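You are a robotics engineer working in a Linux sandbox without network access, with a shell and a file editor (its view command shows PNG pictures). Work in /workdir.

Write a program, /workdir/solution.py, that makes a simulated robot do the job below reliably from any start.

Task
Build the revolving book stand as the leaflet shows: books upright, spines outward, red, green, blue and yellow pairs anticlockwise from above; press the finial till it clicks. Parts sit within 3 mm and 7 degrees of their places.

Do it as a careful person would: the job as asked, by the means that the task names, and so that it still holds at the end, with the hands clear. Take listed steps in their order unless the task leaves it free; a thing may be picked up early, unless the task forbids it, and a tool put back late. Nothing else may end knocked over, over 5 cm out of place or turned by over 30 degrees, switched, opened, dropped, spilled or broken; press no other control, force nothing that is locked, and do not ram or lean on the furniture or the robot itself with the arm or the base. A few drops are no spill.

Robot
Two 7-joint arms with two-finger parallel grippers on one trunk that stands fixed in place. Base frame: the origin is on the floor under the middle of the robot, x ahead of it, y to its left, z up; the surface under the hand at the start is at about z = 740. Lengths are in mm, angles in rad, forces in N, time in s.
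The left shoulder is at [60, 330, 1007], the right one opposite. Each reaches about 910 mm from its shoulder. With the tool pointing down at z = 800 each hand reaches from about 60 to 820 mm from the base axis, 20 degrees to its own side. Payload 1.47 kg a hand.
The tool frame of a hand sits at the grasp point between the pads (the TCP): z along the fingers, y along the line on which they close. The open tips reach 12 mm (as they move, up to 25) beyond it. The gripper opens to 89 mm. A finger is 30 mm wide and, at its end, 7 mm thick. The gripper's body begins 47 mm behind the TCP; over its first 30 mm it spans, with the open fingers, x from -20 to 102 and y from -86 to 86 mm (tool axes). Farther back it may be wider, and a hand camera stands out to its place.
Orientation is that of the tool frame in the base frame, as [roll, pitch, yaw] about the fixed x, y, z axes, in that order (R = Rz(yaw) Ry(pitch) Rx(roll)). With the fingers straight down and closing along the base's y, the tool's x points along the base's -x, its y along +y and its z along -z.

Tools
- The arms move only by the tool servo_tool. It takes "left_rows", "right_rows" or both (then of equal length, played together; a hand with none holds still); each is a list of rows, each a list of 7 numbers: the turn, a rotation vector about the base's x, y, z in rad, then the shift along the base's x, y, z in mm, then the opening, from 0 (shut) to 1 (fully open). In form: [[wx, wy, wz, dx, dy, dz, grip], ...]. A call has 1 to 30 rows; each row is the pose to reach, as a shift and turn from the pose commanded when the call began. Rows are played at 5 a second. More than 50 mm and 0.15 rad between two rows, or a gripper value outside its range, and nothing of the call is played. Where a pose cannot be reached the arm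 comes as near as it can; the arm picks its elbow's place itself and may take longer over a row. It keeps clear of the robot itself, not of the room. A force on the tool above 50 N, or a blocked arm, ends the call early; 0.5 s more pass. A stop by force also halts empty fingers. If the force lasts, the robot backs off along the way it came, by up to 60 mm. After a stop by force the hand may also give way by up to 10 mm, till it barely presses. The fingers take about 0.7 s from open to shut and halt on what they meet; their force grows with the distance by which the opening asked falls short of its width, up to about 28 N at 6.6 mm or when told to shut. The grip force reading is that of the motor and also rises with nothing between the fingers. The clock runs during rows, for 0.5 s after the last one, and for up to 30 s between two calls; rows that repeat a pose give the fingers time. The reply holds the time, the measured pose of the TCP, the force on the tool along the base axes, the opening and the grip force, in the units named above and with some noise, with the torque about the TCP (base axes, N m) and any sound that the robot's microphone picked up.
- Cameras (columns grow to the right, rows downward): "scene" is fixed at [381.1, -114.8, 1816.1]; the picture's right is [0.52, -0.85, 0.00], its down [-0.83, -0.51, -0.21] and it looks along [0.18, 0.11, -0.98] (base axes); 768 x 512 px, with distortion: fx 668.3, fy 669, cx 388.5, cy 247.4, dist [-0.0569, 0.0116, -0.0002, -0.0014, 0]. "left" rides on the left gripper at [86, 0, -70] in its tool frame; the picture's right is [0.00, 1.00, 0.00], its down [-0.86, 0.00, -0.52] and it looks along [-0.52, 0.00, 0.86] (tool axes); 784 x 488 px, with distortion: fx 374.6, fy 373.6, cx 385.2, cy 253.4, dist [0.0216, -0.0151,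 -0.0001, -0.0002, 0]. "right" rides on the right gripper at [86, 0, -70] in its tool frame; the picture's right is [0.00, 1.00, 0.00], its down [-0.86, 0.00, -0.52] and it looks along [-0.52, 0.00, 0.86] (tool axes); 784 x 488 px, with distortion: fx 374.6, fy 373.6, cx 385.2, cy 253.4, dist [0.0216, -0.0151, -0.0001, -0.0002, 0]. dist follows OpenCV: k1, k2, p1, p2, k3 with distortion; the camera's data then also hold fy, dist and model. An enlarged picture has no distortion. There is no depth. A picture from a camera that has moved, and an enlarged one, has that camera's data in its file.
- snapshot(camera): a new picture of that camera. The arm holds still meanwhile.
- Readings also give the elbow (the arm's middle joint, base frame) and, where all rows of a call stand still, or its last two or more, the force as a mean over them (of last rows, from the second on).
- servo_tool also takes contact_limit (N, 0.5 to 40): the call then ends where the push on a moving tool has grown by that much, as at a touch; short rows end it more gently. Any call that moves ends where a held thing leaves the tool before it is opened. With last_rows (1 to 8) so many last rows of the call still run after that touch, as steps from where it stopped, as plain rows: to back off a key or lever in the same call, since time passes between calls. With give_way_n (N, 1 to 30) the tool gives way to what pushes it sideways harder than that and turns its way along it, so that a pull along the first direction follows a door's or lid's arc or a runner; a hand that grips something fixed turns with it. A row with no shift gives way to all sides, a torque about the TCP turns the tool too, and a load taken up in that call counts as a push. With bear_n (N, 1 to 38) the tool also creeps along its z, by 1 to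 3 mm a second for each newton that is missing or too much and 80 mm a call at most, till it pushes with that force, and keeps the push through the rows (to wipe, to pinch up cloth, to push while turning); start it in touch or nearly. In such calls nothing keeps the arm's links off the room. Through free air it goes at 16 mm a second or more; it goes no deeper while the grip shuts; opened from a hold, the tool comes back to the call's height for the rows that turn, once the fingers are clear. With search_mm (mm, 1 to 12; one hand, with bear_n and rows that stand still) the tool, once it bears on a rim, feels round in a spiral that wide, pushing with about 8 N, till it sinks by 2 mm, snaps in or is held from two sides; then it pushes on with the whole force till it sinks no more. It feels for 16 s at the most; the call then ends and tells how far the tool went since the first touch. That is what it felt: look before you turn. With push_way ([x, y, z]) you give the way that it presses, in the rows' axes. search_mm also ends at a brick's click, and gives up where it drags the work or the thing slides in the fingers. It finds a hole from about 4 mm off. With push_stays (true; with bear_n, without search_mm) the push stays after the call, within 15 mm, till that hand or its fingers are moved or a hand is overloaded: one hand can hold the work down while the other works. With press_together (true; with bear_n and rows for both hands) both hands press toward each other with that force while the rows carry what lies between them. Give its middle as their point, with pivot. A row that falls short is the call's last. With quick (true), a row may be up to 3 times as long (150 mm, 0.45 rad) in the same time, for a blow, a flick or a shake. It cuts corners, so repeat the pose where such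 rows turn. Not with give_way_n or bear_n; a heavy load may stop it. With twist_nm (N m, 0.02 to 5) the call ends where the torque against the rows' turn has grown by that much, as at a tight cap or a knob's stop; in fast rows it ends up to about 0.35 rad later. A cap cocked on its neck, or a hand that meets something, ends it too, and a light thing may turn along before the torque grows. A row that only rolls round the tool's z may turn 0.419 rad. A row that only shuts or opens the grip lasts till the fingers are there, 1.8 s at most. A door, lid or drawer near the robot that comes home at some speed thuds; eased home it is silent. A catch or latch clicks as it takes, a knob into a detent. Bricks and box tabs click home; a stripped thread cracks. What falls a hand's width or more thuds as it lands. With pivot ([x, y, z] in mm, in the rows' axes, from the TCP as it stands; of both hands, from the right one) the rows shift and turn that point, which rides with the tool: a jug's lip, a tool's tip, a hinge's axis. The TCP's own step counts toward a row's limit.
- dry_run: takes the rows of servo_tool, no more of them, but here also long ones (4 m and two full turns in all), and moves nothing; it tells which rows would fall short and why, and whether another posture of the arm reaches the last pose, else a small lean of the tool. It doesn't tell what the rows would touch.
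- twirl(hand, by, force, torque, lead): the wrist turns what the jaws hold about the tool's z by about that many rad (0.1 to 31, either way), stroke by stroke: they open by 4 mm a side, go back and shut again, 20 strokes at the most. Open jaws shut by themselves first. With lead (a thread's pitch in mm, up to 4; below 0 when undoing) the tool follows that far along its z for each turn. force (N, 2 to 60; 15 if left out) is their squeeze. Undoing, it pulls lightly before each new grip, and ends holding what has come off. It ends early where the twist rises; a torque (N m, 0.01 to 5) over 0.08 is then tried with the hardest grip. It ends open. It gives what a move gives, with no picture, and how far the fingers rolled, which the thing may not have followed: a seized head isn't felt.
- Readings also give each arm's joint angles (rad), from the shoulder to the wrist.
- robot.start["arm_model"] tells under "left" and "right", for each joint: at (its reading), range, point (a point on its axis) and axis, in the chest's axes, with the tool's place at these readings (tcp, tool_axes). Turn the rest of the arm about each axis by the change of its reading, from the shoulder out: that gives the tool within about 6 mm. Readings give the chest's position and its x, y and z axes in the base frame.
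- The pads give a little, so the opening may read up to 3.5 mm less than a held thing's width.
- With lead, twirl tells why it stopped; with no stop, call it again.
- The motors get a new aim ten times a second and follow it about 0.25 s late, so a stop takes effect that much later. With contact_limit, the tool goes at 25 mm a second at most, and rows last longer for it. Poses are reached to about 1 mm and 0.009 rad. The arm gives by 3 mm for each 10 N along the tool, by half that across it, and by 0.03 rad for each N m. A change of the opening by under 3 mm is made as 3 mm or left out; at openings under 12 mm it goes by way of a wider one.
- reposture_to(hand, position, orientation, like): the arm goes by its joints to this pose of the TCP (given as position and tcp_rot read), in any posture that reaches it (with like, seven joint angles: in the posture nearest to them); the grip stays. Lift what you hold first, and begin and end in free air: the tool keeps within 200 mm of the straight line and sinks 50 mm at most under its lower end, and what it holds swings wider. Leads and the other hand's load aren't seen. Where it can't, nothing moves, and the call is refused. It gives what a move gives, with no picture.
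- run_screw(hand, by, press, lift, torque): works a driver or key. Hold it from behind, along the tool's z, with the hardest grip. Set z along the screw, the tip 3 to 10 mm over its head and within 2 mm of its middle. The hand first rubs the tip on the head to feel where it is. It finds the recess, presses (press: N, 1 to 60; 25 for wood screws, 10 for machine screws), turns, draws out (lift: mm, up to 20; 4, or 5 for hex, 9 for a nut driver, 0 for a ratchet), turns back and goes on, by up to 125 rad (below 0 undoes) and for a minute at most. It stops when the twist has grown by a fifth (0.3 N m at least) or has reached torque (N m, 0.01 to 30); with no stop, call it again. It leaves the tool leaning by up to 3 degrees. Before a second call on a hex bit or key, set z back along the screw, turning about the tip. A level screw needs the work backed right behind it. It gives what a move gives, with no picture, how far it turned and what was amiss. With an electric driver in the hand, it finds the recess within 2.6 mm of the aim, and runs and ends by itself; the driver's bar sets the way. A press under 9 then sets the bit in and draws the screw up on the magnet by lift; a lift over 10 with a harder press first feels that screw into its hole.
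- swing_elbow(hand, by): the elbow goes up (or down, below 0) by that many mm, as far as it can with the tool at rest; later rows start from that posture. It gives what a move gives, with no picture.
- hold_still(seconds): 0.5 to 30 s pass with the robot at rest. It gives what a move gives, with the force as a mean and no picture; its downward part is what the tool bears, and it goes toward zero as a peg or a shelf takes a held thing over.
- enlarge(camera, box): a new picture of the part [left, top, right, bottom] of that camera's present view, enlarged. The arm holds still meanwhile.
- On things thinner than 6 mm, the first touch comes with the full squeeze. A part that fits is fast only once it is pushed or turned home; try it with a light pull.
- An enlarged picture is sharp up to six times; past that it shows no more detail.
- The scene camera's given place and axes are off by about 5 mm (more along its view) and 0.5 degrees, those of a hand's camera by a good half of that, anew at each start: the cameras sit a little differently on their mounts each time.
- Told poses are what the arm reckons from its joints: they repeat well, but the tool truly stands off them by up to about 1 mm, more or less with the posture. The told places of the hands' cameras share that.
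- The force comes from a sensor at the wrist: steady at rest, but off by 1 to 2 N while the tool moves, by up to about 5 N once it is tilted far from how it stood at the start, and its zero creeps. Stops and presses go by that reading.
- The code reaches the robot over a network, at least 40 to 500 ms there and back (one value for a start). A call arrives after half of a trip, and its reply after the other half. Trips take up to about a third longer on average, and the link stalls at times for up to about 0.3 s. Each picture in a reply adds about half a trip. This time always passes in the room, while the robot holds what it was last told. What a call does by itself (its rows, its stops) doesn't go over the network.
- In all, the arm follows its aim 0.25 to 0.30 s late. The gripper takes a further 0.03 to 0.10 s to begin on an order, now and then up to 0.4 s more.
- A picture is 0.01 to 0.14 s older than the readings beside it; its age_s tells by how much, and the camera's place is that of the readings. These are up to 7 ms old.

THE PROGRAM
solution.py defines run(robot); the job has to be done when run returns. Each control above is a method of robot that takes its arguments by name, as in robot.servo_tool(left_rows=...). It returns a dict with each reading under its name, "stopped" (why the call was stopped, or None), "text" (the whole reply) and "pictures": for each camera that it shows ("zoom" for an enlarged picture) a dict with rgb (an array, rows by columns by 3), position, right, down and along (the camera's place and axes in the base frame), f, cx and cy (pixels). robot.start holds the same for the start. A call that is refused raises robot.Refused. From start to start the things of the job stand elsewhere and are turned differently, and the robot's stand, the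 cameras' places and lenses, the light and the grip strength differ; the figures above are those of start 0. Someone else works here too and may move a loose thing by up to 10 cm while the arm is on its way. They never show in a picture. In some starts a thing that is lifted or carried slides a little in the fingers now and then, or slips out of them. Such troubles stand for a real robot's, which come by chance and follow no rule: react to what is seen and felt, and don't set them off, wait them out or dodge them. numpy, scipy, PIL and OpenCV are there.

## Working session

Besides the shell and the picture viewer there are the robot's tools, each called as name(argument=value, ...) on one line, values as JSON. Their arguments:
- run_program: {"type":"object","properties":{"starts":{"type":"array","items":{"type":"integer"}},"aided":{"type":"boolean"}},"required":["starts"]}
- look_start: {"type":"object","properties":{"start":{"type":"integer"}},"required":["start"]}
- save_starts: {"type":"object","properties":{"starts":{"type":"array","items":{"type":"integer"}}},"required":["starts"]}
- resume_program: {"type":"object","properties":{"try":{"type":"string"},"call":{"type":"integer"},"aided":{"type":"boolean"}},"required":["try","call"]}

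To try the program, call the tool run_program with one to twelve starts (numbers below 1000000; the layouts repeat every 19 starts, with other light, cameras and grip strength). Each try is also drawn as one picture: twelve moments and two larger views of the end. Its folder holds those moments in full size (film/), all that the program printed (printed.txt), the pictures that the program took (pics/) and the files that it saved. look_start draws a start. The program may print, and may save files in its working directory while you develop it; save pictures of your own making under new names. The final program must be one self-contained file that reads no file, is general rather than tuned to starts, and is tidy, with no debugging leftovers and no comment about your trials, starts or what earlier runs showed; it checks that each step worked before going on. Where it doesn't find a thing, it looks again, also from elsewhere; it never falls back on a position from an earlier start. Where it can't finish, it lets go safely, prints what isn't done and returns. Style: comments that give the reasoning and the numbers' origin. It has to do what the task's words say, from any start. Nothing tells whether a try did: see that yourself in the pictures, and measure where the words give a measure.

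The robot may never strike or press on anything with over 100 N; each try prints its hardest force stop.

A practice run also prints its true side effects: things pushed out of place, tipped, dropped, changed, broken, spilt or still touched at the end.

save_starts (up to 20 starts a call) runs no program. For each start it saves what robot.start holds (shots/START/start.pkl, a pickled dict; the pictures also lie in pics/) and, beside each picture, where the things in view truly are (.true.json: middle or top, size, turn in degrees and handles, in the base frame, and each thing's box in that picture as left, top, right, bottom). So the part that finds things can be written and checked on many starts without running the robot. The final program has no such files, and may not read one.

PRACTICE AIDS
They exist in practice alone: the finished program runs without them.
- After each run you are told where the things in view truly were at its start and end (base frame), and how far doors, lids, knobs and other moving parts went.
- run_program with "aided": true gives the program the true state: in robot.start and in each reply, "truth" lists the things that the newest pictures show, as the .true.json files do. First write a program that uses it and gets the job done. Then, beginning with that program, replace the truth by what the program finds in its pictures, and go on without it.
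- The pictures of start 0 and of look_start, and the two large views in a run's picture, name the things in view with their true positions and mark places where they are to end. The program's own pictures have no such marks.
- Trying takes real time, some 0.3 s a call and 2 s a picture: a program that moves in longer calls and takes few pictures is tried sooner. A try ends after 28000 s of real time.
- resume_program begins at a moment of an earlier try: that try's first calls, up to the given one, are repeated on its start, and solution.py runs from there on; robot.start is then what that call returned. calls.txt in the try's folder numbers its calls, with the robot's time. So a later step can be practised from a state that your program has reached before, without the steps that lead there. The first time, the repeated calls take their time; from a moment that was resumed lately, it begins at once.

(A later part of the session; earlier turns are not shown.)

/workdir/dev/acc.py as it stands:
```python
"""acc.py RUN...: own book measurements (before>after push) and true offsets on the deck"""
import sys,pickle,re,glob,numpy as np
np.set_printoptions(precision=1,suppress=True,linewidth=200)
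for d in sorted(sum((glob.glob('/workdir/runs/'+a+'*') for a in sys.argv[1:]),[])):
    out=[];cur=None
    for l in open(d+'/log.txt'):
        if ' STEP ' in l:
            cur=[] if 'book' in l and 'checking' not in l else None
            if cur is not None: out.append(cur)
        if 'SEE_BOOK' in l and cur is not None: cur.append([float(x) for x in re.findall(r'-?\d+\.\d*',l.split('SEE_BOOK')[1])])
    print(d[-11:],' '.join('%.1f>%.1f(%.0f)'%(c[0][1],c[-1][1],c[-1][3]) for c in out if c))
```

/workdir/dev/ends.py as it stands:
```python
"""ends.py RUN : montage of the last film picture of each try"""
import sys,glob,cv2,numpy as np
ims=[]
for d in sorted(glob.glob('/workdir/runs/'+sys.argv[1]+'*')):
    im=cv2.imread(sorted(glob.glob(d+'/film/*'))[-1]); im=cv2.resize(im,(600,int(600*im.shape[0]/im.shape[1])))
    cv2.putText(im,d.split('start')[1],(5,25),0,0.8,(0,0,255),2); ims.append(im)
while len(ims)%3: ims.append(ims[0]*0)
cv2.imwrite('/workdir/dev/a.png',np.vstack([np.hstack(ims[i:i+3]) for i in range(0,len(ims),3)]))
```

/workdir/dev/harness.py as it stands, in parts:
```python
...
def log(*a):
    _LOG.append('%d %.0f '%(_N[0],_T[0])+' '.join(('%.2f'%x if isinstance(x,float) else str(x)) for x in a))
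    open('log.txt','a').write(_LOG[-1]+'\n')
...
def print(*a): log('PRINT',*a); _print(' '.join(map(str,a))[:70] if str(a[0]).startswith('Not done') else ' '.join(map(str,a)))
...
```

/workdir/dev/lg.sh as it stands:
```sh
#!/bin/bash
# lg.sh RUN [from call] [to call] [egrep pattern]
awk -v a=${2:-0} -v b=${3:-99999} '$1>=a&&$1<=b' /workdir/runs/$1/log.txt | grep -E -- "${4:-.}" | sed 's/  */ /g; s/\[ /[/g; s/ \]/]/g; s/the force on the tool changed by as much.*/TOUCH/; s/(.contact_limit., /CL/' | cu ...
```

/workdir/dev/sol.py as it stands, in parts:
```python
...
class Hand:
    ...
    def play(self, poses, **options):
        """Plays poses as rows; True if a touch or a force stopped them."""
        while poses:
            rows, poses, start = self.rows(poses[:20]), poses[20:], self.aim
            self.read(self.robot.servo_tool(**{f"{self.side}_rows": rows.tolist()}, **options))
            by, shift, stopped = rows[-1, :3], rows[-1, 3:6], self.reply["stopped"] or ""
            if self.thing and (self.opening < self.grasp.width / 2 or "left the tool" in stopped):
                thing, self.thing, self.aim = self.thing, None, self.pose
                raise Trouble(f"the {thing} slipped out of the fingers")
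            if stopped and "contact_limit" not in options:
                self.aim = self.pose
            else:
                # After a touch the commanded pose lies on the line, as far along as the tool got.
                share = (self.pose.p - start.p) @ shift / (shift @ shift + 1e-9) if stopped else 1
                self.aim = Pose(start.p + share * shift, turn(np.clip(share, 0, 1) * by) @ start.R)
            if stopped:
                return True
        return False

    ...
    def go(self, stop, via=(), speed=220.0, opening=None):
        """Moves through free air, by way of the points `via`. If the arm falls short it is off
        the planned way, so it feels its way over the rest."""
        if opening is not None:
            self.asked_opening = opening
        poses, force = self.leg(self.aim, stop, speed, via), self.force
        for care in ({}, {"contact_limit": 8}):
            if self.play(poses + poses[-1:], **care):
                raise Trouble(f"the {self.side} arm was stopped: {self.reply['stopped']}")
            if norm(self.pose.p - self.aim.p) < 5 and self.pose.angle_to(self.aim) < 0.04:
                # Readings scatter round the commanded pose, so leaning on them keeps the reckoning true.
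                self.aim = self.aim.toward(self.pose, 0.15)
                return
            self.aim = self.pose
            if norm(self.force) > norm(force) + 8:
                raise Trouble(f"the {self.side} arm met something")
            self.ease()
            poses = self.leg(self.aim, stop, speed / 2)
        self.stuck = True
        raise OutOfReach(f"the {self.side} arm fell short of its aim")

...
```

run_program(starts=[185,186,187,188,189,190,191,192,193,194,195,196])

```text
start 185: the program ran to its end; ended at 1486 s after 989 calls; force stops 0; side effects: none; picture: runs/054_start185/film.png
truly, at the start (base frame, mm): weighted foot middle [476.0, -157.0, 818.0], turned 88.0 degrees; bearing ring middle [568.0, 13.0, 752.0], turned 88.0 degrees; lower deck middle [568.0, 193.0, 795.0], turned -90.0 degrees; top deck middle [402.0, 193.0, 759.0], turned -90.0 degrees; partition middle [355.0, 45.0, 792.0], turned -90.0 degrees; turned post middle [380.0, -291.0, 799.0], turned -90.0 degrees; miniature book middle [553.0, -330.0, 783.0], turned 101.0 degrees; miniature book middle [354.0, -539.0, 775.0], turned -159.0 degrees; partition middle [397.0, 45.0, 792.0], turned -90.0 degrees; turned post middle [380.0, -347.0, 799.0], turned -90.0 degrees; miniature book middle [463.0, -288.0, 783.0], turned -94.0 degrees; miniature book middle [645.0, -452.0, 775.0], turned 7.0 degrees; partition middle [439.0, 45.0, 792.0], turned -90.0 degrees; turned post middle [380.0, -403.0, 799.0], turned -90.0 degrees; miniature book middle [502.0, -467.0, 783.0], turned -90.0 degrees; miniature book middle [555.0, -288.0, 783.0], turned -92.0 degrees
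truly, at the end (base frame, mm): weighted foot middle [461.0, -129.0, 818.0], turned 86.0 degrees; bearing ring middle [461.0, -129.0, 762.0], turned 97.0 degrees; lower deck middle [461.0, -128.0, 813.0], turned -90.0 degrees; top deck middle [461.0, -129.0, 873.0], turned -90.0 degrees; partition middle [474.0, -84.0, 815.0], turned 90.0 degrees; turned post middle [526.0, -194.0, 821.0], turned 22.0 degrees; miniature book middle [416.0, -168.0, 816.0], turned -90.0 degrees; miniature book middle [416.0, -136.0, 816.0], turned -90.0 degrees; partition middle [417.0, -115.0, 815.0], turned 0.0 degrees; turned post middle [525.0, -63.0, 821.0], turned -67.0 degrees; miniature book middle [501.0, -173.0, 816.0], turned 0.0 degrees; partition middle [505.0, -142.0, 815.0], turned 0.0 degrees; turned post middle [396.0, -64.0, 821.0], turned 46.0 degrees; miniature book middle [506.0, -120.0, 816.0], turned 90.0 degrees; miniature book middle [505.0, -89.0, 816.0], turned 90.0 degrees; partition middle [448.0, -172.0, 815.0], turned -90.0 degrees
the lower deck, attempt 1: no finial is in sight
yellow book 2, attempt 1: the yellow book slipped out of the fingers
yellow book 2, attempt 2: the right arm fell short of its aim

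start 186: the program ran to its end; ended at 1118 s after 808 calls; force stops 0; side effects: none; picture: runs/054_start186/film.png
truly, at the start (base frame, mm): weighted foot middle [532.0, -87.0, 818.0], turned -48.0 degrees; bearing ring middle [540.0, 115.0, 752.0], turned -92.0 degrees; lower deck middle [568.0, 263.0, 795.0], turned -92.0 degrees; top deck middle [402.0, 268.0, 759.0], turned -92.0 degrees; partition middle [350.0, 122.0, 792.0], turned -92.0 degrees; turned post middle [380.0, -241.0, 799.0], turned -90.0 degrees; miniature book middle [555.0, -296.0, 783.0], turned -87.0 degrees; miniature book middle [318.0, -341.0, 775.0], turned 165.0 degrees; partition middle [392.0, 120.0, 792.0], turned -92.0 degrees; turned post middle [380.0, -297.0, 799.0], turned -90.0 degrees; miniature book middle [463.0, -238.0, 783.0], turned -94.0 degrees; miniature book middle [652.0, -341.0, 775.0], turned -119.0 degrees; partition middle [434.0, 119.0, 792.0], turned -92.0 degrees; turned post middle [380.0, -353.0, 799.0], turned -90.0 degrees; miniature book middle [463.0, -412.0, 783.0], turned -88.0 degrees; miniature book middle [555.0, -238.0, 783.0], turned -92.0 degrees
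truly, at the end (base frame, mm): lower deck middle [521.0, -69.0, 813.0], turned -87.0 degrees; top deck middle [521.0, -69.0, 873.0], turned -87.0 degrees; partition middle [509.0, -113.0, 815.0], turned -87.0 degrees; turned post middle [453.0, -7.0, 821.0], turned 25.0 degrees; miniature book middle [475.0, -79.0, 816.0], turned -88.0 degrees; miniature book middle [477.0, -110.0, 816.0], turned -88.0 degrees; turned post middle [588.0, -131.0, 821.0], turned 24.0 degrees; miniature book middle [562.0, -112.0, 816.0], turned 2.0 degrees; miniature book middle [530.0, -113.0, 816.0], turned 2.0 degrees; partition middle [565.0, -81.0, 815.0], turned 3.0 degrees; turned post middle [458.0, -137.0, 821.0], turned 105.0 degrees; miniature book middle [564.0, -27.0, 816.0], turned 92.0 degrees; miniature book middle [565.0, -59.0, 816.0], turned 93.0 degrees; partition middle [476.0, -58.0, 815.0], turned 3.0 degrees; turned post middle [582.0, -1.0, 821.0], turned -65.0 degrees; finial middle [521.0, -69.0, 900.0], turned -175.0 degrees

start 187: the program ran to its end; ended at 1148 s after 817 calls; force stops 0; side effects: none; picture: runs/054_start187/film.png
truly, at the start (base frame, mm): weighted foot middle [476.0, -55.0, 818.0], turned -173.0 degrees; bearing ring middle [598.0, 49.0, 744.0], turned -99.0 degrees; lower deck middle [569.0, 294.0, 795.0], turned -90.0 degrees; top deck middle [403.0, 294.0, 759.0], turned -90.0 degrees; partition middle [357.0, 146.0, 792.0], turned -90.0 degrees; turned post middle [380.0, -191.0, 799.0], turned -90.0 degrees; miniature book middle [555.0, -246.0, 783.0], turned -87.0 degrees; miniature book middle [435.0, -311.0, 783.0], turned 92.0 degrees; partition middle [399.0, 146.0, 792.0], turned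 -90.0 degrees; turned post middle [380.0, -247.0, 799.0], turned -90.0 degrees; miniature book middle [463.0, -188.0, 783.0], turned -94.0 degrees; miniature book middle [491.0, -422.0, 775.0], turned -63.0 degrees; partition middle [441.0, 146.0, 792.0], turned -90.0 degrees; turned post middle [380.0, -303.0, 799.0], turned -90.0 degrees; miniature book middle [543.0, -355.0, 783.0], turned 162.0 degrees; miniature book middle [539.0, -191.0, 783.0], turned -79.0 degrees
truly, at the end (base frame, mm): weighted foot middle [478.0, -40.0, 818.0], turned -171.0 degrees; lower deck middle [479.0, -40.0, 813.0], turned -90.0 degrees; top deck middle [479.0, -40.0, 873.0], turned -90.0 degrees; turned post middle [544.0, 25.0, 821.0], turned -90.0 degrees; miniature book middle [434.0, -79.0, 816.0], turned -90.0 degrees; miniature book middle [434.0, -47.0, 816.0], turned -90.0 degrees; miniature book middle [486.0, -85.0, 816.0], turned 0.0 degrees; turned post middle [414.0, -105.0, 821.0], turned 179.0 degrees; miniature book middle [524.0, 1.0, 816.0], turned 90.0 degrees; turned post middle [414.0, 25.0, 821.0], turned 46.0 degrees; miniature book middle [471.0, 4.0, 816.0], turned 179.0 degrees; miniature book middle [439.0, 5.0, 816.0], turned -180.0 degrees; finial middle [478.0, -40.0, 900.0], turned 1.0 degrees; polishing cloth middle [604.0, -584.0, 767.0], its own corners [[589.0, -569.0, 741.0], [626.0, -677.0, 748.0], [627.0, -525.0, 792.0], [626.0, -466.0, 741.0]], 19% lying open

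start 188: the program ran to its end; ended at 1877 s after 1308 calls; force stops 0; side effects: none; picture: runs/054_start188/film.png
truly, at the start (base frame, mm): weighted foot middle [490.0, -96.0, 818.0], turned -80.0 degrees; bearing ring middle [579.0, 103.0, 752.0], turned 172.0 degrees; lower deck middle [568.0, 243.0, 795.0], turned -90.0 degrees; top deck middle [402.0, 243.0, 759.0], turned -90.0 degrees; partition middle [355.0, 95.0, 792.0], turned -90.0 degrees; turned post middle [380.0, -241.0, 799.0], turned -90.0 degrees; miniature book middle [555.0, -296.0, 783.0], turned -87.0 degrees; miniature book middle [351.0, -483.0, 775.0], turned 37.0 degrees; partition middle [397.0, 95.0, 792.0], turned -90.0 degrees; turned post middle [380.0, -297.0, 799.0], turned -90.0 degrees; miniature book middle [421.0, -234.0, 783.0], turned 165.0 degrees; miniature book middle [652.0, -335.0, 775.0], turned 27.0 degrees; partition middle [439.0, 95.0, 792.0], turned -90.0 degrees; turned post middle [380.0, -353.0, 799.0], turned -90.0 degrees; miniature book middle [540.0, -482.0, 775.0], turned -34.0 degrees; miniature book middle [555.0, -238.0, 783.0], turned -92.0 degrees
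truly, at the end (base frame, mm): weighted foot middle [513.0, -76.0, 818.0], turned -80.0 degrees; lower deck middle [513.0, -76.0, 813.0], turned -88.0 degrees; top deck middle [513.0, -77.0, 873.0], turned -88.0 degrees; partition middle [469.0, -64.0, 815.0], turned 2.0 degrees; turned post middle [446.0, -13.0, 821.0], turned 47.0 degrees; miniature book middle [470.0, -117.0, 816.0], turned -89.0 degrees; miniature book middle [469.0, -85.0, 816.0], turned -89.0 degrees; partition middle [525.0, -33.0, 815.0], turned 92.0 degrees; turned post middle [576.0, -9.0, 821.0], turned -66.0 degrees; turned post middle [450.0, -143.0, 821.0], turned 113.0 degrees; miniature book middle [472.0, -32.0, 816.0], turned -178.0 degrees; miniature book middle [504.0, -32.0, 816.0], turned -178.0 degrees; finial middle [513.0, -76.0, 900.0], turned 73.0 degrees; polishing cloth middle [604.0, -635.0, 767.0], its own corners [[588.0, -620.0, 741.0], [626.0, -727.0, 748.0], [627.0, -575.0, 792.0], [626.0, -517.0, 741.0]], 19% lying open; book board middle [475.0, -325.0, 749.0], turned -90.0 degrees
the bearing ring, attempt 1: the foot is not where it was
the bearing ring, attempt 2: the bearing ring slipped out of the fingers
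yellow book 1, attempt 1: the yellow book slipped out of the fingers
yellow book 2, attempt 1: the yellow book stands on its head
yellow book 2, attempt 2: the yellow book slipped out of the fingers

start 189: the program ran to its end; ended at 1371 s after 913 calls; force stops 0; side effects: none; picture: runs/054_start189/film.png
truly, at the start (base frame, mm): weighted foot middle [515.0, -93.0, 818.0], turned 106.0 degrees; bearing ring middle [526.0, 115.0, 752.0], turned 73.0 degrees; lower deck middle [568.0, 243.0, 795.0], turned -90.0 degrees; top deck middle [402.0, 243.0, 759.0], turned -90.0 degrees; partition middle [355.0, 95.0, 792.0], turned -90.0 degrees; turned post middle [380.0, -241.0, 799.0], turned -90.0 degrees; miniature book middle [543.0, -308.0, 783.0], turned -11.0 degrees; miniature book middle [558.0, -372.0, 783.0], turned -1.0 degrees; partition middle [397.0, 95.0, 792.0], turned -90.0 degrees; turned post middle [380.0, -297.0, 799.0], turned -90.0 degrees; miniature book middle [463.0, -238.0, 783.0], turned -94.0 degrees; miniature book middle [540.0, -481.0, 775.0], turned -94.0 degrees; partition middle [439.0, 95.0, 792.0], turned -90.0 degrees; turned post middle [380.0, -353.0, 799.0], turned -90.0 degrees; miniature book middle [466.0, -481.0, 775.0], turned 119.0 degrees; miniature book middle [555.0, -238.0, 783.0], turned -92.0 degrees
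truly, at the end (base frame, mm): weighted foot middle [509.0, -82.0, 818.0], turned 106.0 degrees; bearing ring middle [509.0, -82.0, 762.0], turned 66.0 degrees; lower deck middle [509.0, -82.0, 813.0], turned -88.0 degrees; top deck middle [509.0, -82.0, 873.0], turned -88.0 degrees; partition middle [521.0, -37.0, 815.0], turned 92.0 degrees; turned post middle [446.0, -149.0, 821.0], turned 91.0 degrees; miniature book middle [466.0, -123.0, 816.0], turned -88.0 degrees; miniature book middle [465.0, -91.0, 816.0], turned -88.0 degrees; partition middle [553.0, -94.0, 815.0], turned 2.0 degrees; turned post middle [576.0, -145.0, 821.0], turned 25.0 degrees; miniature book middle [551.0, -126.0, 816.0], turned 2.0 degrees; miniature book middle [518.0, -127.0, 816.0], turned 1.0 degrees; partition middle [465.0, -70.0, 815.0], turned 2.0 degrees; turned post middle [442.0, -19.0, 821.0], turned 25.0 degrees; miniature book middle [554.0, -73.0, 816.0], turned 92.0 degrees; partition middle [497.0, -126.0, 815.0], turned -88.0 degrees

start 190: the program ran to its end; ended at 1410 s after 844 calls; force stops 0; side effects: none; picture: runs/054_start190/film.png
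truly, at the start (base frame, mm): weighted foot middle [565.0, -20.0, 818.0], turned 164.0 degrees; bearing ring middle [703.0, 57.0, 744.0], turned -129.0 degrees; lower deck middle [668.0, 306.0, 795.0], turned -93.0 degrees; top deck middle [502.0, 313.0, 759.0], turned -93.0 degrees; partition middle [448.0, 168.0, 792.0], turned -93.0 degrees; turned post middle [480.0, -191.0, 799.0], turned -90.0 degrees; miniature book middle [655.0, -246.0, 783.0], turned -87.0 degrees; miniature book middle [753.0, -347.0, 775.0], turned -32.0 degrees; partition middle [490.0, 166.0, 792.0], turned -93.0 degrees; turned post middle [480.0, -247.0, 799.0], turned -90.0 degrees; miniature book middle [537.0, -184.0, 783.0], turned 145.0 degrees; miniature book middle [574.0, -415.0, 775.0], turned 85.0 degrees; partition middle [532.0, 164.0, 792.0], turned -93.0 degrees; turned post middle [480.0, -303.0, 799.0], turned -90.0 degrees; miniature book middle [537.0, -303.0, 783.0], turned 77.0 degrees; miniature book middle [655.0, -188.0, 783.0], turned -92.0 degrees
truly, at the end (base frame, mm): lower deck middle [502.0, -23.0, 813.0], turned -88.0 degrees; top deck middle [502.0, -24.0, 873.0], turned -88.0 degrees; turned post middle [568.0, -86.0, 821.0], turned -89.0 degrees; miniature book middle [457.0, -32.0, 816.0], turned -89.0 degrees; miniature book middle [458.0, -64.0, 816.0], turned -89.0 degrees; turned post middle [435.0, 39.0, 821.0], turned 25.0 degrees; miniature book middle [511.0, -68.0, 816.0], turned 1.0 degrees; miniature book middle [543.0, -68.0, 816.0], turned 1.0 degrees; turned post middle [439.0, -90.0, 821.0], turned 91.0 degrees; finial middle [502.0, -24.0, 900.0], turned 107.0 degrees
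the lower deck, attempt 1: no finial is in sight
the finial, attempt 1: the finial is not where it was seen

start 191: the program ran to its end; ended at 1359 s after 879 calls; force stops 0; side effects: none; picture: runs/054_start191/film.png
truly, at the start (base frame, mm): weighted foot middle [374.0, -179.0, 818.0], turned 20.0 degrees; bearing ring middle [479.0, 15.0, 752.0], turned -72.0 degrees; lower deck middle [513.0, 170.0, 795.0], turned -86.0 degrees; top deck middle [348.0, 158.0, 759.0], turned -86.0 degrees; partition middle [311.0, 7.0, 792.0], turned -86.0 degrees; turned post middle [322.0, -337.0, 799.0], turned -89.0 degrees; miniature book middle [498.0, -389.0, 783.0], turned -86.0 degrees; miniature book middle [604.0, -558.0, 775.0], turned -155.0 degrees; partition middle [353.0, 10.0, 792.0], turned -86.0 degrees; turned post middle [323.0, -393.0, 799.0], turned -89.0 degrees; miniature book middle [370.0, -335.0, 783.0], turned 35.0 degrees; miniature book middle [285.0, -589.0, 775.0], turned -111.0 degrees; partition middle [395.0, 13.0, 792.0], turned -86.0 degrees; turned post middle [324.0, -449.0, 799.0], turned -89.0 degrees; miniature book middle [477.0, -491.0, 783.0], turned 45.0 degrees; miniature book middle [497.0, -331.0, 783.0], turned -91.0 degrees
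truly, at the end (base frame, mm): weighted foot middle [435.0, -148.0, 818.0], turned 16.0 degrees; bearing ring middle [435.0, -149.0, 762.0], turned -73.0 degrees; lower deck middle [435.0, -148.0, 813.0], turned -88.0 degrees; top deck middle [435.0, -149.0, 873.0], turned -88.0 degrees; turned post middle [498.0, -81.0, 821.0], turned -64.0 degrees; miniature book middle [392.0, -189.0, 816.0], turned -88.0 degrees; miniature book middle [391.0, -157.0, 816.0], turned -88.0 degrees; partition middle [391.0, -136.0, 815.0], turned 2.0 degrees; turned post middle [368.0, -86.0, 821.0], turned 48.0 degrees; miniature book middle [477.0, -192.0, 816.0], turned 2.0 degrees; partition middle [447.0, -104.0, 815.0], turned 92.0 degrees; turned post middle [373.0, -215.0, 821.0], turned 138.0 degrees; miniature book middle [479.0, -107.0, 816.0], turned 92.0 degrees; partition middle [479.0, -160.0, 815.0], turned 2.0 degrees; miniature book middle [426.0, -104.0, 816.0], turned -178.0 degrees; miniature book middle [395.0, -105.0, 816.0], turned -178.0 degrees
the foot, attempt 1: the foot is not where it was seen

start 192: the program ran to its end; ended at 1178 s after 824 calls; force stops 0; side effects: none; picture: runs/054_start192/film.png
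truly, at the start (base frame, mm): weighted foot middle [488.0, -44.0, 818.0], turned 7.0 degrees; bearing ring middle [524.0, 178.0, 752.0], turned 60.0 degrees; lower deck middle [518.0, 293.0, 795.0], turned -90.0 degrees; top deck middle [352.0, 293.0, 759.0], turned -90.0 degrees; partition middle [305.0, 145.0, 792.0], turned -90.0 degrees; turned post middle [349.0, -175.0, 799.0], turned -102.0 degrees; miniature book middle [509.0, -265.0, 783.0], turned -99.0 degrees; partition middle [347.0, 145.0, 792.0], turned -90.0 degrees; turned post middle [338.0, -230.0, 799.0], turned -102.0 degrees; miniature book middle [431.0, -189.0, 783.0], turned -106.0 degrees; miniature book middle [485.0, -379.0, 783.0], turned -98.0 degrees; partition middle [389.0, 145.0, 792.0], turned -90.0 degrees; turned post middle [326.0, -285.0, 799.0], turned -102.0 degrees; miniature book middle [377.0, -311.0, 783.0], turned -44.0 degrees; miniature book middle [521.0, -208.0, 783.0], turned -104.0 degrees; partition middle [431.0, 145.0, 792.0], turned -90.0 degrees
truly, at the end (base frame, mm): weighted foot middle [488.0, -44.0, 818.0], turned 7.0 degrees; bearing ring middle [489.0, -44.0, 762.0], turned 55.0 degrees; lower deck middle [488.0, -44.0, 813.0], turned -87.0 degrees; top deck middle [489.0, -45.0, 873.0], turned -87.0 degrees; partition middle [477.0, -89.0, 815.0], turned -87.0 degrees; turned post middle [557.0, -106.0, 821.0], turned -9.0 degrees; miniature book middle [445.0, -54.0, 816.0], turned -87.0 degrees; miniature book middle [447.0, -86.0, 816.0], turned -87.0 degrees; partition middle [444.0, -33.0, 815.0], turned 3.0 degrees; turned post middle [427.0, -113.0, 821.0], turned 147.0 degrees; miniature book middle [530.0, -87.0, 816.0], turned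 3.0 degrees; miniature book middle [498.0, -88.0, 816.0], turned 4.0 degrees; partition middle [533.0, -55.0, 815.0], turned 4.0 degrees; miniature book middle [531.0, -2.0, 816.0], turned 94.0 degrees; miniature book middle [533.0, -34.0, 816.0], turned 93.0 degrees; partition middle [499.0, 0.0, 815.0], turned 94.0 degrees

start 193: the program ran to its end; ended at 1285 s after 890 calls; force stops 0; side effects: none; picture: runs/054_start193/film.png
truly, at the start (base frame, mm): weighted foot middle [517.0, -57.0, 818.0], turned -95.0 degrees; bearing ring middle [605.0, 69.0, 752.0], turned 31.0 degrees; lower deck middle [621.0, 208.0, 795.0], turned -90.0 degrees; top deck middle [452.0, 243.0, 759.0], turned -90.0 degrees; partition middle [405.0, 95.0, 792.0], turned -90.0 degrees; turned post middle [430.0, -241.0, 799.0], turned -90.0 degrees; miniature book middle [574.0, -300.0, 783.0], turned 53.0 degrees; miniature book middle [484.0, -350.0, 783.0], turned -105.0 degrees; partition middle [447.0, 95.0, 792.0], turned -90.0 degrees; turned post middle [430.0, -297.0, 799.0], turned -90.0 degrees; miniature book middle [513.0, -238.0, 783.0], turned -94.0 degrees; miniature book middle [605.0, -412.0, 783.0], turned -86.0 degrees; partition middle [489.0, 95.0, 792.0], turned -90.0 degrees; turned post middle [430.0, -353.0, 799.0], turned -90.0 degrees; miniature book middle [398.0, -480.0, 775.0], turned -14.0 degrees; miniature book middle [605.0, -238.0, 783.0], turned -92.0 degrees
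truly, at the end (base frame, mm): weighted foot middle [513.0, -71.0, 818.0], turned -96.0 degrees; lower deck middle [514.0, -71.0, 813.0], turned -87.0 degrees; top deck middle [514.0, -71.0, 873.0], turned -88.0 degrees; partition middle [525.0, -27.0, 815.0], turned 93.0 degrees; turned post middle [451.0, -139.0, 821.0], turned 137.0 degrees; miniature book middle [469.0, -81.0, 816.0], turned -88.0 degrees; miniature book middle [470.0, -112.0, 816.0], turned -88.0 degrees; partition middle [558.0, -82.0, 815.0], turned 2.0 degrees; turned post middle [445.0, -8.0, 821.0], turned 25.0 degrees; miniature book middle [556.0, -114.0, 816.0], turned 2.0 degrees; miniature book middle [523.0, -115.0, 816.0], turned 2.0 degrees; partition middle [469.0, -59.0, 815.0], turned 3.0 degrees; turned post middle [576.0, -3.0, 821.0], turned -43.0 degrees; miniature book middle [558.0, -61.0, 816.0], turned 92.0 degrees; miniature book middle [557.0, -30.0, 816.0], turned 92.0 degrees; partition middle [502.0, -115.0, 815.0], turned -88.0 degrees
partition 4, attempt 1: the partition does not sit in its place

start 194: the program ran to its end; ended at 1329 s after 882 calls; force stops 0; side effects: none; picture: runs/054_start194/film.png
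truly, at the start (base frame, mm): weighted foot middle [490.0, -143.0, 818.0], turned -19.0 degrees; bearing ring middle [468.0, 72.0, 752.0], turned -146.0 degrees; lower deck middle [515.0, 195.0, 795.0], turned -92.0 degrees; top deck middle [349.0, 200.0, 759.0], turned -92.0 degrees; partition middle [298.0, 54.0, 792.0], turned -92.0 degrees; turned post middle [330.0, -291.0, 799.0], turned -90.0 degrees; miniature book middle [505.0, -346.0, 783.0], turned -87.0 degrees; miniature book middle [584.0, -463.0, 775.0], turned 162.0 degrees; partition middle [340.0, 53.0, 792.0], turned -92.0 degrees; turned post middle [330.0, -347.0, 799.0], turned -90.0 degrees; miniature book middle [413.0, -288.0, 783.0], turned -94.0 degrees; miniature book middle [352.0, -539.0, 775.0], turned -153.0 degrees; partition middle [382.0, 51.0, 792.0], turned -92.0 degrees; turned post middle [330.0, -403.0, 799.0], turned -90.0 degrees; miniature book middle [413.0, -462.0, 783.0], turned -88.0 degrees; miniature book middle [505.0, -288.0, 783.0], turned -92.0 degrees
truly, at the end (base frame, mm): weighted foot middle [391.0, -135.0, 818.0], turned -20.0 degrees; lower deck middle [390.0, -134.0, 813.0], turned -87.0 degrees; top deck middle [391.0, -135.0, 873.0], turned -88.0 degrees; turned post middle [323.0, -73.0, 821.0], turned 47.0 degrees; miniature book middle [346.0, -144.0, 816.0], turned -88.0 degrees; miniature book middle [348.0, -176.0, 816.0], turned -88.0 degrees; partition middle [402.0, -91.0, 815.0], turned 92.0 degrees; turned post middle [328.0, -203.0, 821.0], turned 137.0 degrees; partition middle [347.0, -123.0, 815.0], turned 3.0 degrees; turned post middle [453.0, -67.0, 821.0], turned -65.0 degrees; miniature book middle [434.0, -93.0, 816.0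], turned 92.0 degrees; miniature book middle [381.0, -89.0, 816.0], turned -178.0 degrees; miniature book middle [349.0, -91.0, 816.0], turned -178.0 degrees; finial middle [391.0, -135.0, 900.0], turned -125.0 degrees; book board middle [425.0, -375.0, 749.0], turned -90.0 degrees; polishing cloth middle [554.0, -684.0, 767.0], its own corners [[539.0, -669.0, 741.0], [576.0, -777.0, 748.0], [578.0, -625.0, 792.0], [576.0, -566.0, 741.0]], 19% lying open
the foot, attempt 1: the foot is not where it was seen
the lower deck, attempt 1: the finial slipped out of the fingers

start 195: the program ran to its end; ended at 1204 s after 864 calls; force stops 0; side effects: none; picture: runs/054_start195/film.png
truly, at the start (base frame, mm): weighted foot middle [555.0, -121.0, 818.0], turned -94.0 degrees; bearing ring middle [578.0, 79.0, 752.0], turned -179.0 degrees; lower deck middle [568.0, 193.0, 795.0], turned -90.0 degrees; top deck middle [402.0, 193.0, 759.0], turned -90.0 degrees; partition middle [355.0, 45.0, 792.0], turned -90.0 degrees; turned post middle [380.0, -291.0, 799.0], turned -90.0 degrees; miniature book middle [555.0, -346.0, 783.0], turned -87.0 degrees; miniature book middle [437.0, -528.0, 775.0], turned -6.0 degrees; partition middle [397.0, 45.0, 792.0], turned -90.0 degrees; turned post middle [380.0, -347.0, 799.0], turned -90.0 degrees; miniature book middle [438.0, -284.0, 783.0], turned 106.0 degrees; miniature book middle [510.0, -531.0, 775.0], turned -97.0 degrees; partition middle [439.0, 45.0, 792.0], turned -90.0 degrees; turned post middle [380.0, -403.0, 799.0], turned -90.0 degrees; miniature book middle [418.0, -401.0, 783.0], turned 171.0 degrees; miniature book middle [555.0, -288.0, 783.0], turned -92.0 degrees
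truly, at the end (base frame, mm): weighted foot middle [460.0, -131.0, 818.0], turned -96.0 degrees; lower deck middle [460.0, -130.0, 813.0], turned -88.0 degrees; top deck middle [460.0, -131.0, 873.0], turned -88.0 degrees; turned post middle [522.0, -63.0, 821.0], turned -65.0 degrees; miniature book middle [416.0, -140.0, 816.0], turned -87.0 degrees; miniature book middle [416.0, -172.0, 816.0], turned -88.0 degrees; partition middle [416.0, -119.0, 815.0], turned 3.0 degrees; turned post middle [392.0, -68.0, 821.0], turned 26.0 degrees; miniature book middle [501.0, -174.0, 816.0], turned 2.0 degrees; turned post middle [528.0, -193.0, 821.0], turned -110.0 degrees; miniature book middle [504.0, -89.0, 816.0], turned 93.0 degrees; turned post middle [397.0, -198.0, 821.0], turned 114.0 degrees; miniature book middle [450.0, -86.0, 816.0], turned -178.0 degrees; finial middle [460.0, -131.0, 900.0], turned 130.0 degrees; book board middle [475.0, -375.0, 749.0], turned -90.0 degrees; polishing cloth middle [604.0, -684.0, 767.0], its own corners [[589.0, -669.0, 741.0], [626.0, -777.0, 748.0], [628.0, -625.0, 792.0], [626.0, -566.0, 741.0]], 19% lying open

start 196: the program ran to its end; ended at 1518 s after 988 calls; force stops 0; side effects: none; picture: runs/054_start196/film.png
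truly, at the start (base frame, mm): weighted foot middle [548.0, 8.0, 818.0], turned 163.0 degrees; bearing ring middle [581.0, 205.0, 752.0], turned -94.0 degrees; lower deck middle [615.0, 351.0, 795.0], turned -94.0 degrees; top deck middle [449.0, 363.0, 759.0], turned -94.0 degrees; partition middle [392.0, 218.0, 792.0], turned -94.0 degrees; turned post middle [430.0, -141.0, 799.0], turned -90.0 degrees; miniature book middle [605.0, -196.0, 783.0], turned -87.0 degrees; miniature book middle [588.0, -246.0, 783.0], turned -65.0 degrees; partition middle [434.0, 216.0, 792.0], turned -94.0 degrees; turned post middle [430.0, -197.0, 799.0], turned -90.0 degrees; miniature book middle [513.0, -138.0, 783.0], turned -94.0 degrees; miniature book middle [390.0, -388.0, 775.0], turned 78.0 degrees; partition middle [476.0, 213.0, 792.0], turned -94.0 degrees; turned post middle [430.0, -253.0, 799.0], turned -90.0 degrees; miniature book middle [590.0, -381.0, 775.0], turned -94.0 degrees; miniature book middle [605.0, -138.0, 783.0], turned -92.0 degrees
truly, at the end (base frame, mm): lower deck middle [479.0, 7.0, 813.0], turned -87.0 degrees; top deck middle [479.0, 7.0, 873.0], turned -88.0 degrees; miniature book middle [436.0, -35.0, 816.0], turned -87.0 degrees; miniature book middle [435.0, -2.0, 816.0], turned -87.0 degrees; turned post middle [418.0, -61.0, 821.0], turned 92.0 degrees; turned post middle [411.0, 69.0, 821.0], turned 26.0 degrees; finial middle [479.0, 7.0, 900.0], turned 24.0 degrees
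the top deck, attempt 1: the top deck does not sit in the fingers as it should
the finial, attempt 1: the finial is not where it was seen
```

```bash
cd /workdir && cp -r src keep/src_054 && cat > dev/audit.py <<'E'
"""audit.py RUN: thuds, odd touches, large forces"""
import glob,re,collections,sys
ex=collections.defaultdict(list)
for d in sorted(glob.glob('/workdir/runs/'+sys.argv[1]+'*')):
    step='';L=[l.rstrip() for l in open(d+'/log.txt') if ' STEP ' in l or ' . ' in l[:16]]; snap=0
    for i,l in enumerate(L):
        if ' STEP ' in l: step=re.sub(r'\d|red |green |blue |yellow ','',l.split('STEP')[1].strip()); continue
        tag=d[-3:]+':'+l.split()[0]; snap+='snap' in l
        if 'thud' in l and 'left the tool' not in l: print('THUD',tag,step)
        m=re.search(r'F \[([^\]]*)\]',l)
        if m:
            F=[float(x) for x in m.group(1).split(',')]
            if (max(abs(F[0]),abs(F[1]),F[2])>9 or F[2]<-13) and step!='the finial': print('FORCE',tag,step,F)
        if "'stopped" in l and 'left the tool' not in l:
            m=re.search(r"contact_limit', (\d+)",l)
            ex[step,m.group(1) if m else None].append((round(float(re.search(r'-> \[[^,]*,[^,]*, ([^\]]*)\]',l).group(1))),tag))
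    if not snap: print('NO SNAP',d)
for k,v in ex.items():
    v=sorted(v); print(k,len(v),v[0][0],v[len(v)//2][0],v[-2:])
E
python3 dev/audit.py 054; python3 dev/acc.py 054 | grep -E '>-?(1\.[5-9]|[2-9])'; sed -i 's/(600,int(600\*/(440,int(440*/' dev/ends.py; python3 dev/ends.py 054
```

```text
('the foot', '3') 12 870 870 [(888, '185:70'), (889, '185:71')]
('the lower deck', '3') 6 769 771 [(771, '193:116'), (771, '196:118')]
('the lower deck', '5') 13 860 861 [(861, '196:144'), (864, '192:93')]
('partition ', '4') 43 858 858 [(867, '189:246'), (871, '196:275')]
('post ', '4') 44 865 866 [(867, '195:421'), (867, '196:421')]
('book ', '3') 111 764 857 [(858, '196:450'), (865, '193:589')]
('the top deck', '5') 22 895 898 [(908, '196:824'), (930, '196:811')]
('the finial', '5') 12 901 902 [(903, '195:840'), (913, '188:1279')]
('the finial', '4') 12 940 941 [(942, '194:865'), (942, '195:848')]
('the bearing ring', '3') 3 766 774 [(774, '188:85'), (870, '188:116')]
('partition ', '7') 2 868 868 [(868, '189:254'), (868, '189:258')]
('the top deck', '10') 1 908 908 [(908, '196:836')]
('the top deck', '3') 1 787 787 [(787, '196:871')]
```

View /workdir/dev/a.png

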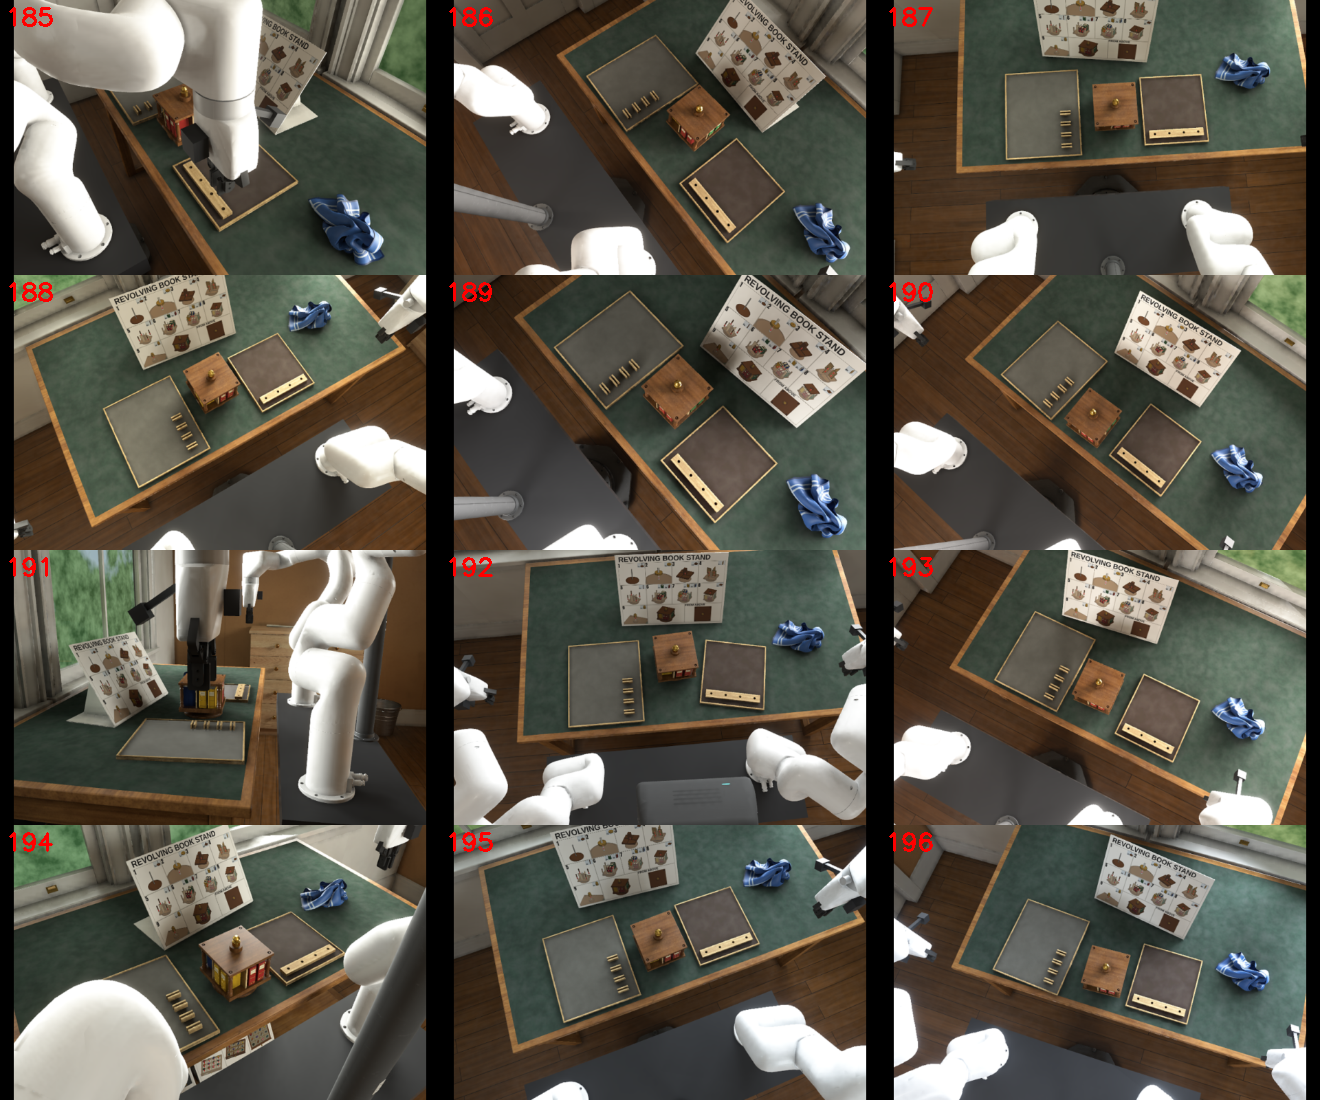

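```bash
cd /workdir && W=260 dev/lg.sh 054_start185 44 50 'RESTOCK' | cut -c1-420;  W=170 dev/lg.sh 054_start185 60 76 ' \. |STEP|LOWER|foot|PRINT' | cut -c1-130; W=400 dev/lg.sh 054_start185 90 150 'RESTOCK|PICK|PRINT' | cut -c1-230; echo; W=170 dev/lg.sh 054_start196 795 870 'PICK|SEE_LOAD|SETTLE|LOWER|PRINT|lower deck' | cut -c1-150
```

```text
60 133 . l ser 12 [0. 0. -59.2] CL5) -> [476.0, -156.8, 869.4] F [0.4, -0.2, 0.4] o 29.60 j357 [-0.23 0.17 2.08] 
61 135 . l ser 1 [0. 0. 0.] -> [475.8, -157.0, 869.7] F [0.3, -0.2, 0.6] o 8.00 j357 [-0.23 0.17 2.08] 
62 135 fit#114 foot [17] s=0.90 [475.92 -156.89 740.09] yaw 0.12 lean [-0. 0.18] step [0.04 -0.02 0.03] [-0.25 -0.1 -0.]
63 136 . l ser 2 [0. -0. 4.] -> [475.6, -156.8, 869.7] F [2.1, -2.0, -5.3] o 8.00 j357 [-0.23 0.17 2.08] 
64 137 . l ser 2 [0. -0. 7.4] -> [475.8, -156.3, 881.0] F [0.6, 0.0, -9.6] o 8.00 j357 [-0.23 0.16 2.08] 
65 138 . l ser 3 [0. -0. 14.8] -> [475.9, -156.5, 895.7] F [0.4, 0.1, -10.6] o 8.00 j357 [-0.23 0.16 2.09] 
66 140 . l ser 4 [0. 0. 96.5] -> [475.6, -156.2, 992.7] F [0.5, -0.1, -9.8] o 8.00 j357 [-0.23 0.14 2.1] 
67 141 . l ser 2 [-15.9 26.3 -0.2] -> [460.4, -130.2, 992.2] F [0.2, -0.1, -10.8] o 8.00 j357 [-0.24 0.12 2.1] 
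68 145 . l ser 20 [-0.1 -0.1 -98.3] CL6) -> [460.3, -130.3, 893.5] F [0.2, -0.1, -10.1] o 8.00 j357 [-0.23 0.14 2.08] 
69 146 . l ser 2 [0. 0. -2.] -> [460.2, -130.3, 891.9] F [0.2, 0.0, -10.4] o 8.00 j357 [-0.23 0.14 2.08] 
70 148 . l ser 7 [0. 0. -9.] CL3) -> [460.8, -130.0, 888.5] F [0.3, 0.7, -8.7] o 8.00 j357 [-0.23 0.14 2.08] {'stopped': "stopped 
70 148 LOWER foot None [460.9 -130.18 758.83] 740.00
71 149 . l ser 7 [0. 0. -9.] CL3) -> [460.8, -130.1, 888.6] F [0.8, 0.8, -8.5] o 8.00 j357 [-0.23 0.14 2.08] {'stopped': "stopped 
71 149 LOWER foot None [460.97 -130.03 758.93] 740.00
72 150 . l ser 1 [0. 0. 0.] -> [460.3, -131.2, 889.5] F [0.3, 0.0, 0.4] o 29.60 j357 [-0.22 0.14 2.08] 
73 152 . l ser 4 [0. 0. 30.] -> [460.6, -131.0, 919.1] F [0.4, 0.2, 0.2] o 29.60 j357 [-0.23 0.13 2.09] 
74 153 . l ser 2 [0. 0. 27.4] -> [460.1, -130.0, 947.2] F [0.3, 0.2, 0.2] o 29.60 j357 [-0.23 0.12 2.09] 
75 153 fit#115 foot [18] s=0.92 [460.93 -128.41 739.81] yaw -0.00 lean [-0. 0.] step [0.93 1.59 -0.19] [-0. -0. -0.]
75 153 STEP the bearing ring
76 155 . l ser 6 [69. 166. -0.2] -> [529.0, 36.2, 946.8] F [0.5, 0.1, 0.2] o 45.60 j357 [-0.27 0.09 1.54] 
103 186 PRINT the lower deck, attempt 1: no finial is in sight
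111 198 RESTOCK missing [] 3 post [379. -460. 749.] 0; finial [337. -41. 752.] -38 up [-1. 0. -0.09]; bearing ring [461. -129. 758.] 0; partition [480. 45. 748.] 90; partition [396. 45. 748.] 90; partition [355. 45. 747.] 90; part
116 226 PICK finial [335.98 -41.36 752.83] yaw -38.25 lean [51.18 -37.9] up [-0.99 -0. -0.13] bottom 740.00 grasp [342.42 -61.72 768.95] yaw 51.75 lean [-5.66 4.46] w 31.00 room 15.00 cost 8.63 set 0.00
139 263 PICK lower deck [568.13 193.14 748.] yaw 0.02 lean [0. -0.] up [-0. 0. 1.] bottom 748.00 grasp [568.13 193.14 842.61] yaw 90.02 lean [-0. 0.] w 31.00 room 15.00 cost 0.00 set 0.00

796 1204 SEE_LOAD top deck n 90 moved [-0.17 -0.11 4.16] [0.14 0.16 0.06]
797 1206 SETTLE [0.01 0.21 0.24] yaw -0.38 lean [-0.1 -0.25]
800 1212 LOWER top deck None [478.7 7.02 869.74] 861.00
801 1212 SEE_LOAD top deck n 90 moved [-0.12 0.06 -0.01] [-0.06 -0.05 -0.01]
804 1216 SETTLE [-0.29 0.28 -0.66] yaw 0.15 lean [-0.16 -0.19]
807 1221 LOWER top deck None [478.69 6.77 869.64] 861.00
808 1221 SEE_LOAD top deck n 90 moved [-0.09 0.03 -0.03] [-0.04 -0.06 -0.]
810 1224 SETTLE [0.04 -0.41 0.38] yaw 0.15 lean [-0.1 -0.03]
811 1227 LOWER top deck None [479.32 5.91 891.98] 861.00
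812 1227 SEE_LOAD top deck n 90 moved [-0.02 0.04 0.04] [-0.07 -0.05 0.07]
814 1229 SEE_LOAD top deck n 90 moved [0.03 -0.07 -0.01] [0.08 -0.04 0.]
815 1231 SETTLE [0.04 0.26 0.05] yaw 0.08 lean [-0.01 -0.16]
818 1236 LOWER top deck None [478.73 7.17 869.65] 861.00
819 1236 SEE_LOAD top deck n 90 moved [-0.17 0.01 0.01] [0.06 -0.01 0.16]
821 1240 SETTLE [0.17 -0.14 0.04] yaw -0.09 lean [-0.01 -0.23]
824 1246 LOWER top deck None [477.63 6.62 869.43] 861.00
825 1246 SEE_LOAD top deck n 90 moved [-0.05 0.01 -0.01] [-0.04 -0.1 0.16]
827 1249 SETTLE [-0.06 0.4 0.16] yaw -0.19 lean [0.26 0.11]
830 1254 LOWER top deck None [478.31 6.48 869.15] 861.00
831 1254 SEE_LOAD top deck n 90 moved [0. -0.05 0.01] [0.1 0.04 0.12]
833 1256 SEE_LOAD top deck n 90 moved [0.03 -0.09 -0.05] [0.16 0.03 0.04]
834 1258 SETTLE [0.07 -0.18 0.1] yaw 0.16 lean [0.13 0.37]
836 1263 LOWER top deck None [478.11 7.82 869.49] 861.00
837 1263 SEE_LOAD top deck n 90 moved [-0.07 0.07 -0.01] [-0.04 -0.09 0.14]
839 1266 SETTLE [0.23 -0.34 -0.5] yaw -0.10 lean [-0.12 -0.05]
842 1272 LOWER top deck None [478.41 6.55 869.3] 861.00
843 1272 SEE_LOAD top deck n 90 moved [-0.02 0.02 -0.02] [-0.04 -0.07 -0.05]
845 1275 SETTLE [-0.37 0.27 -0.37] yaw -0.05 lean [-0.06 -0.01]
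848 1280 LOWER top deck None [478.39 6.47 869.23] 861.00
849 1280 SEE_LOAD top deck n 90 moved [-0.04 0.06 -0.06] [-0.07 -0.05 0.01]
851 1283 SEE_LOAD top deck n 90 moved [-0. -0.04 -0.] [0.02 -0.02 0.07]
852 1284 SETTLE [0.09 -0.15 0.28] yaw -0.14 lean [0. 0.04]
855 1290 LOWER top deck None [477.47 6.98 869.18] 861.00
856 1290 SEE_LOAD top deck n 90 moved [0.01 -0.05 -0.03] [0.2 -0.07 -0.11]
859 1295 SETTLE [0.53 0.13 -0.38] yaw -0.02 lean [0.02 -0.1]
862 1300 LOWER top deck None [478. 6.53 869.12] 861.00
863 1300 SEE_LOAD top deck n 90 moved [-0.13 -0. 0.02] [0. -0.08 -0.]
863 1300 PRINT the top deck, attempt 1: the top deck does not sit in the fingers as it should
868 1314 SETTLE [-0.07 0.53 -0.3] yaw 0.11 lean [0.21 0.21]
```

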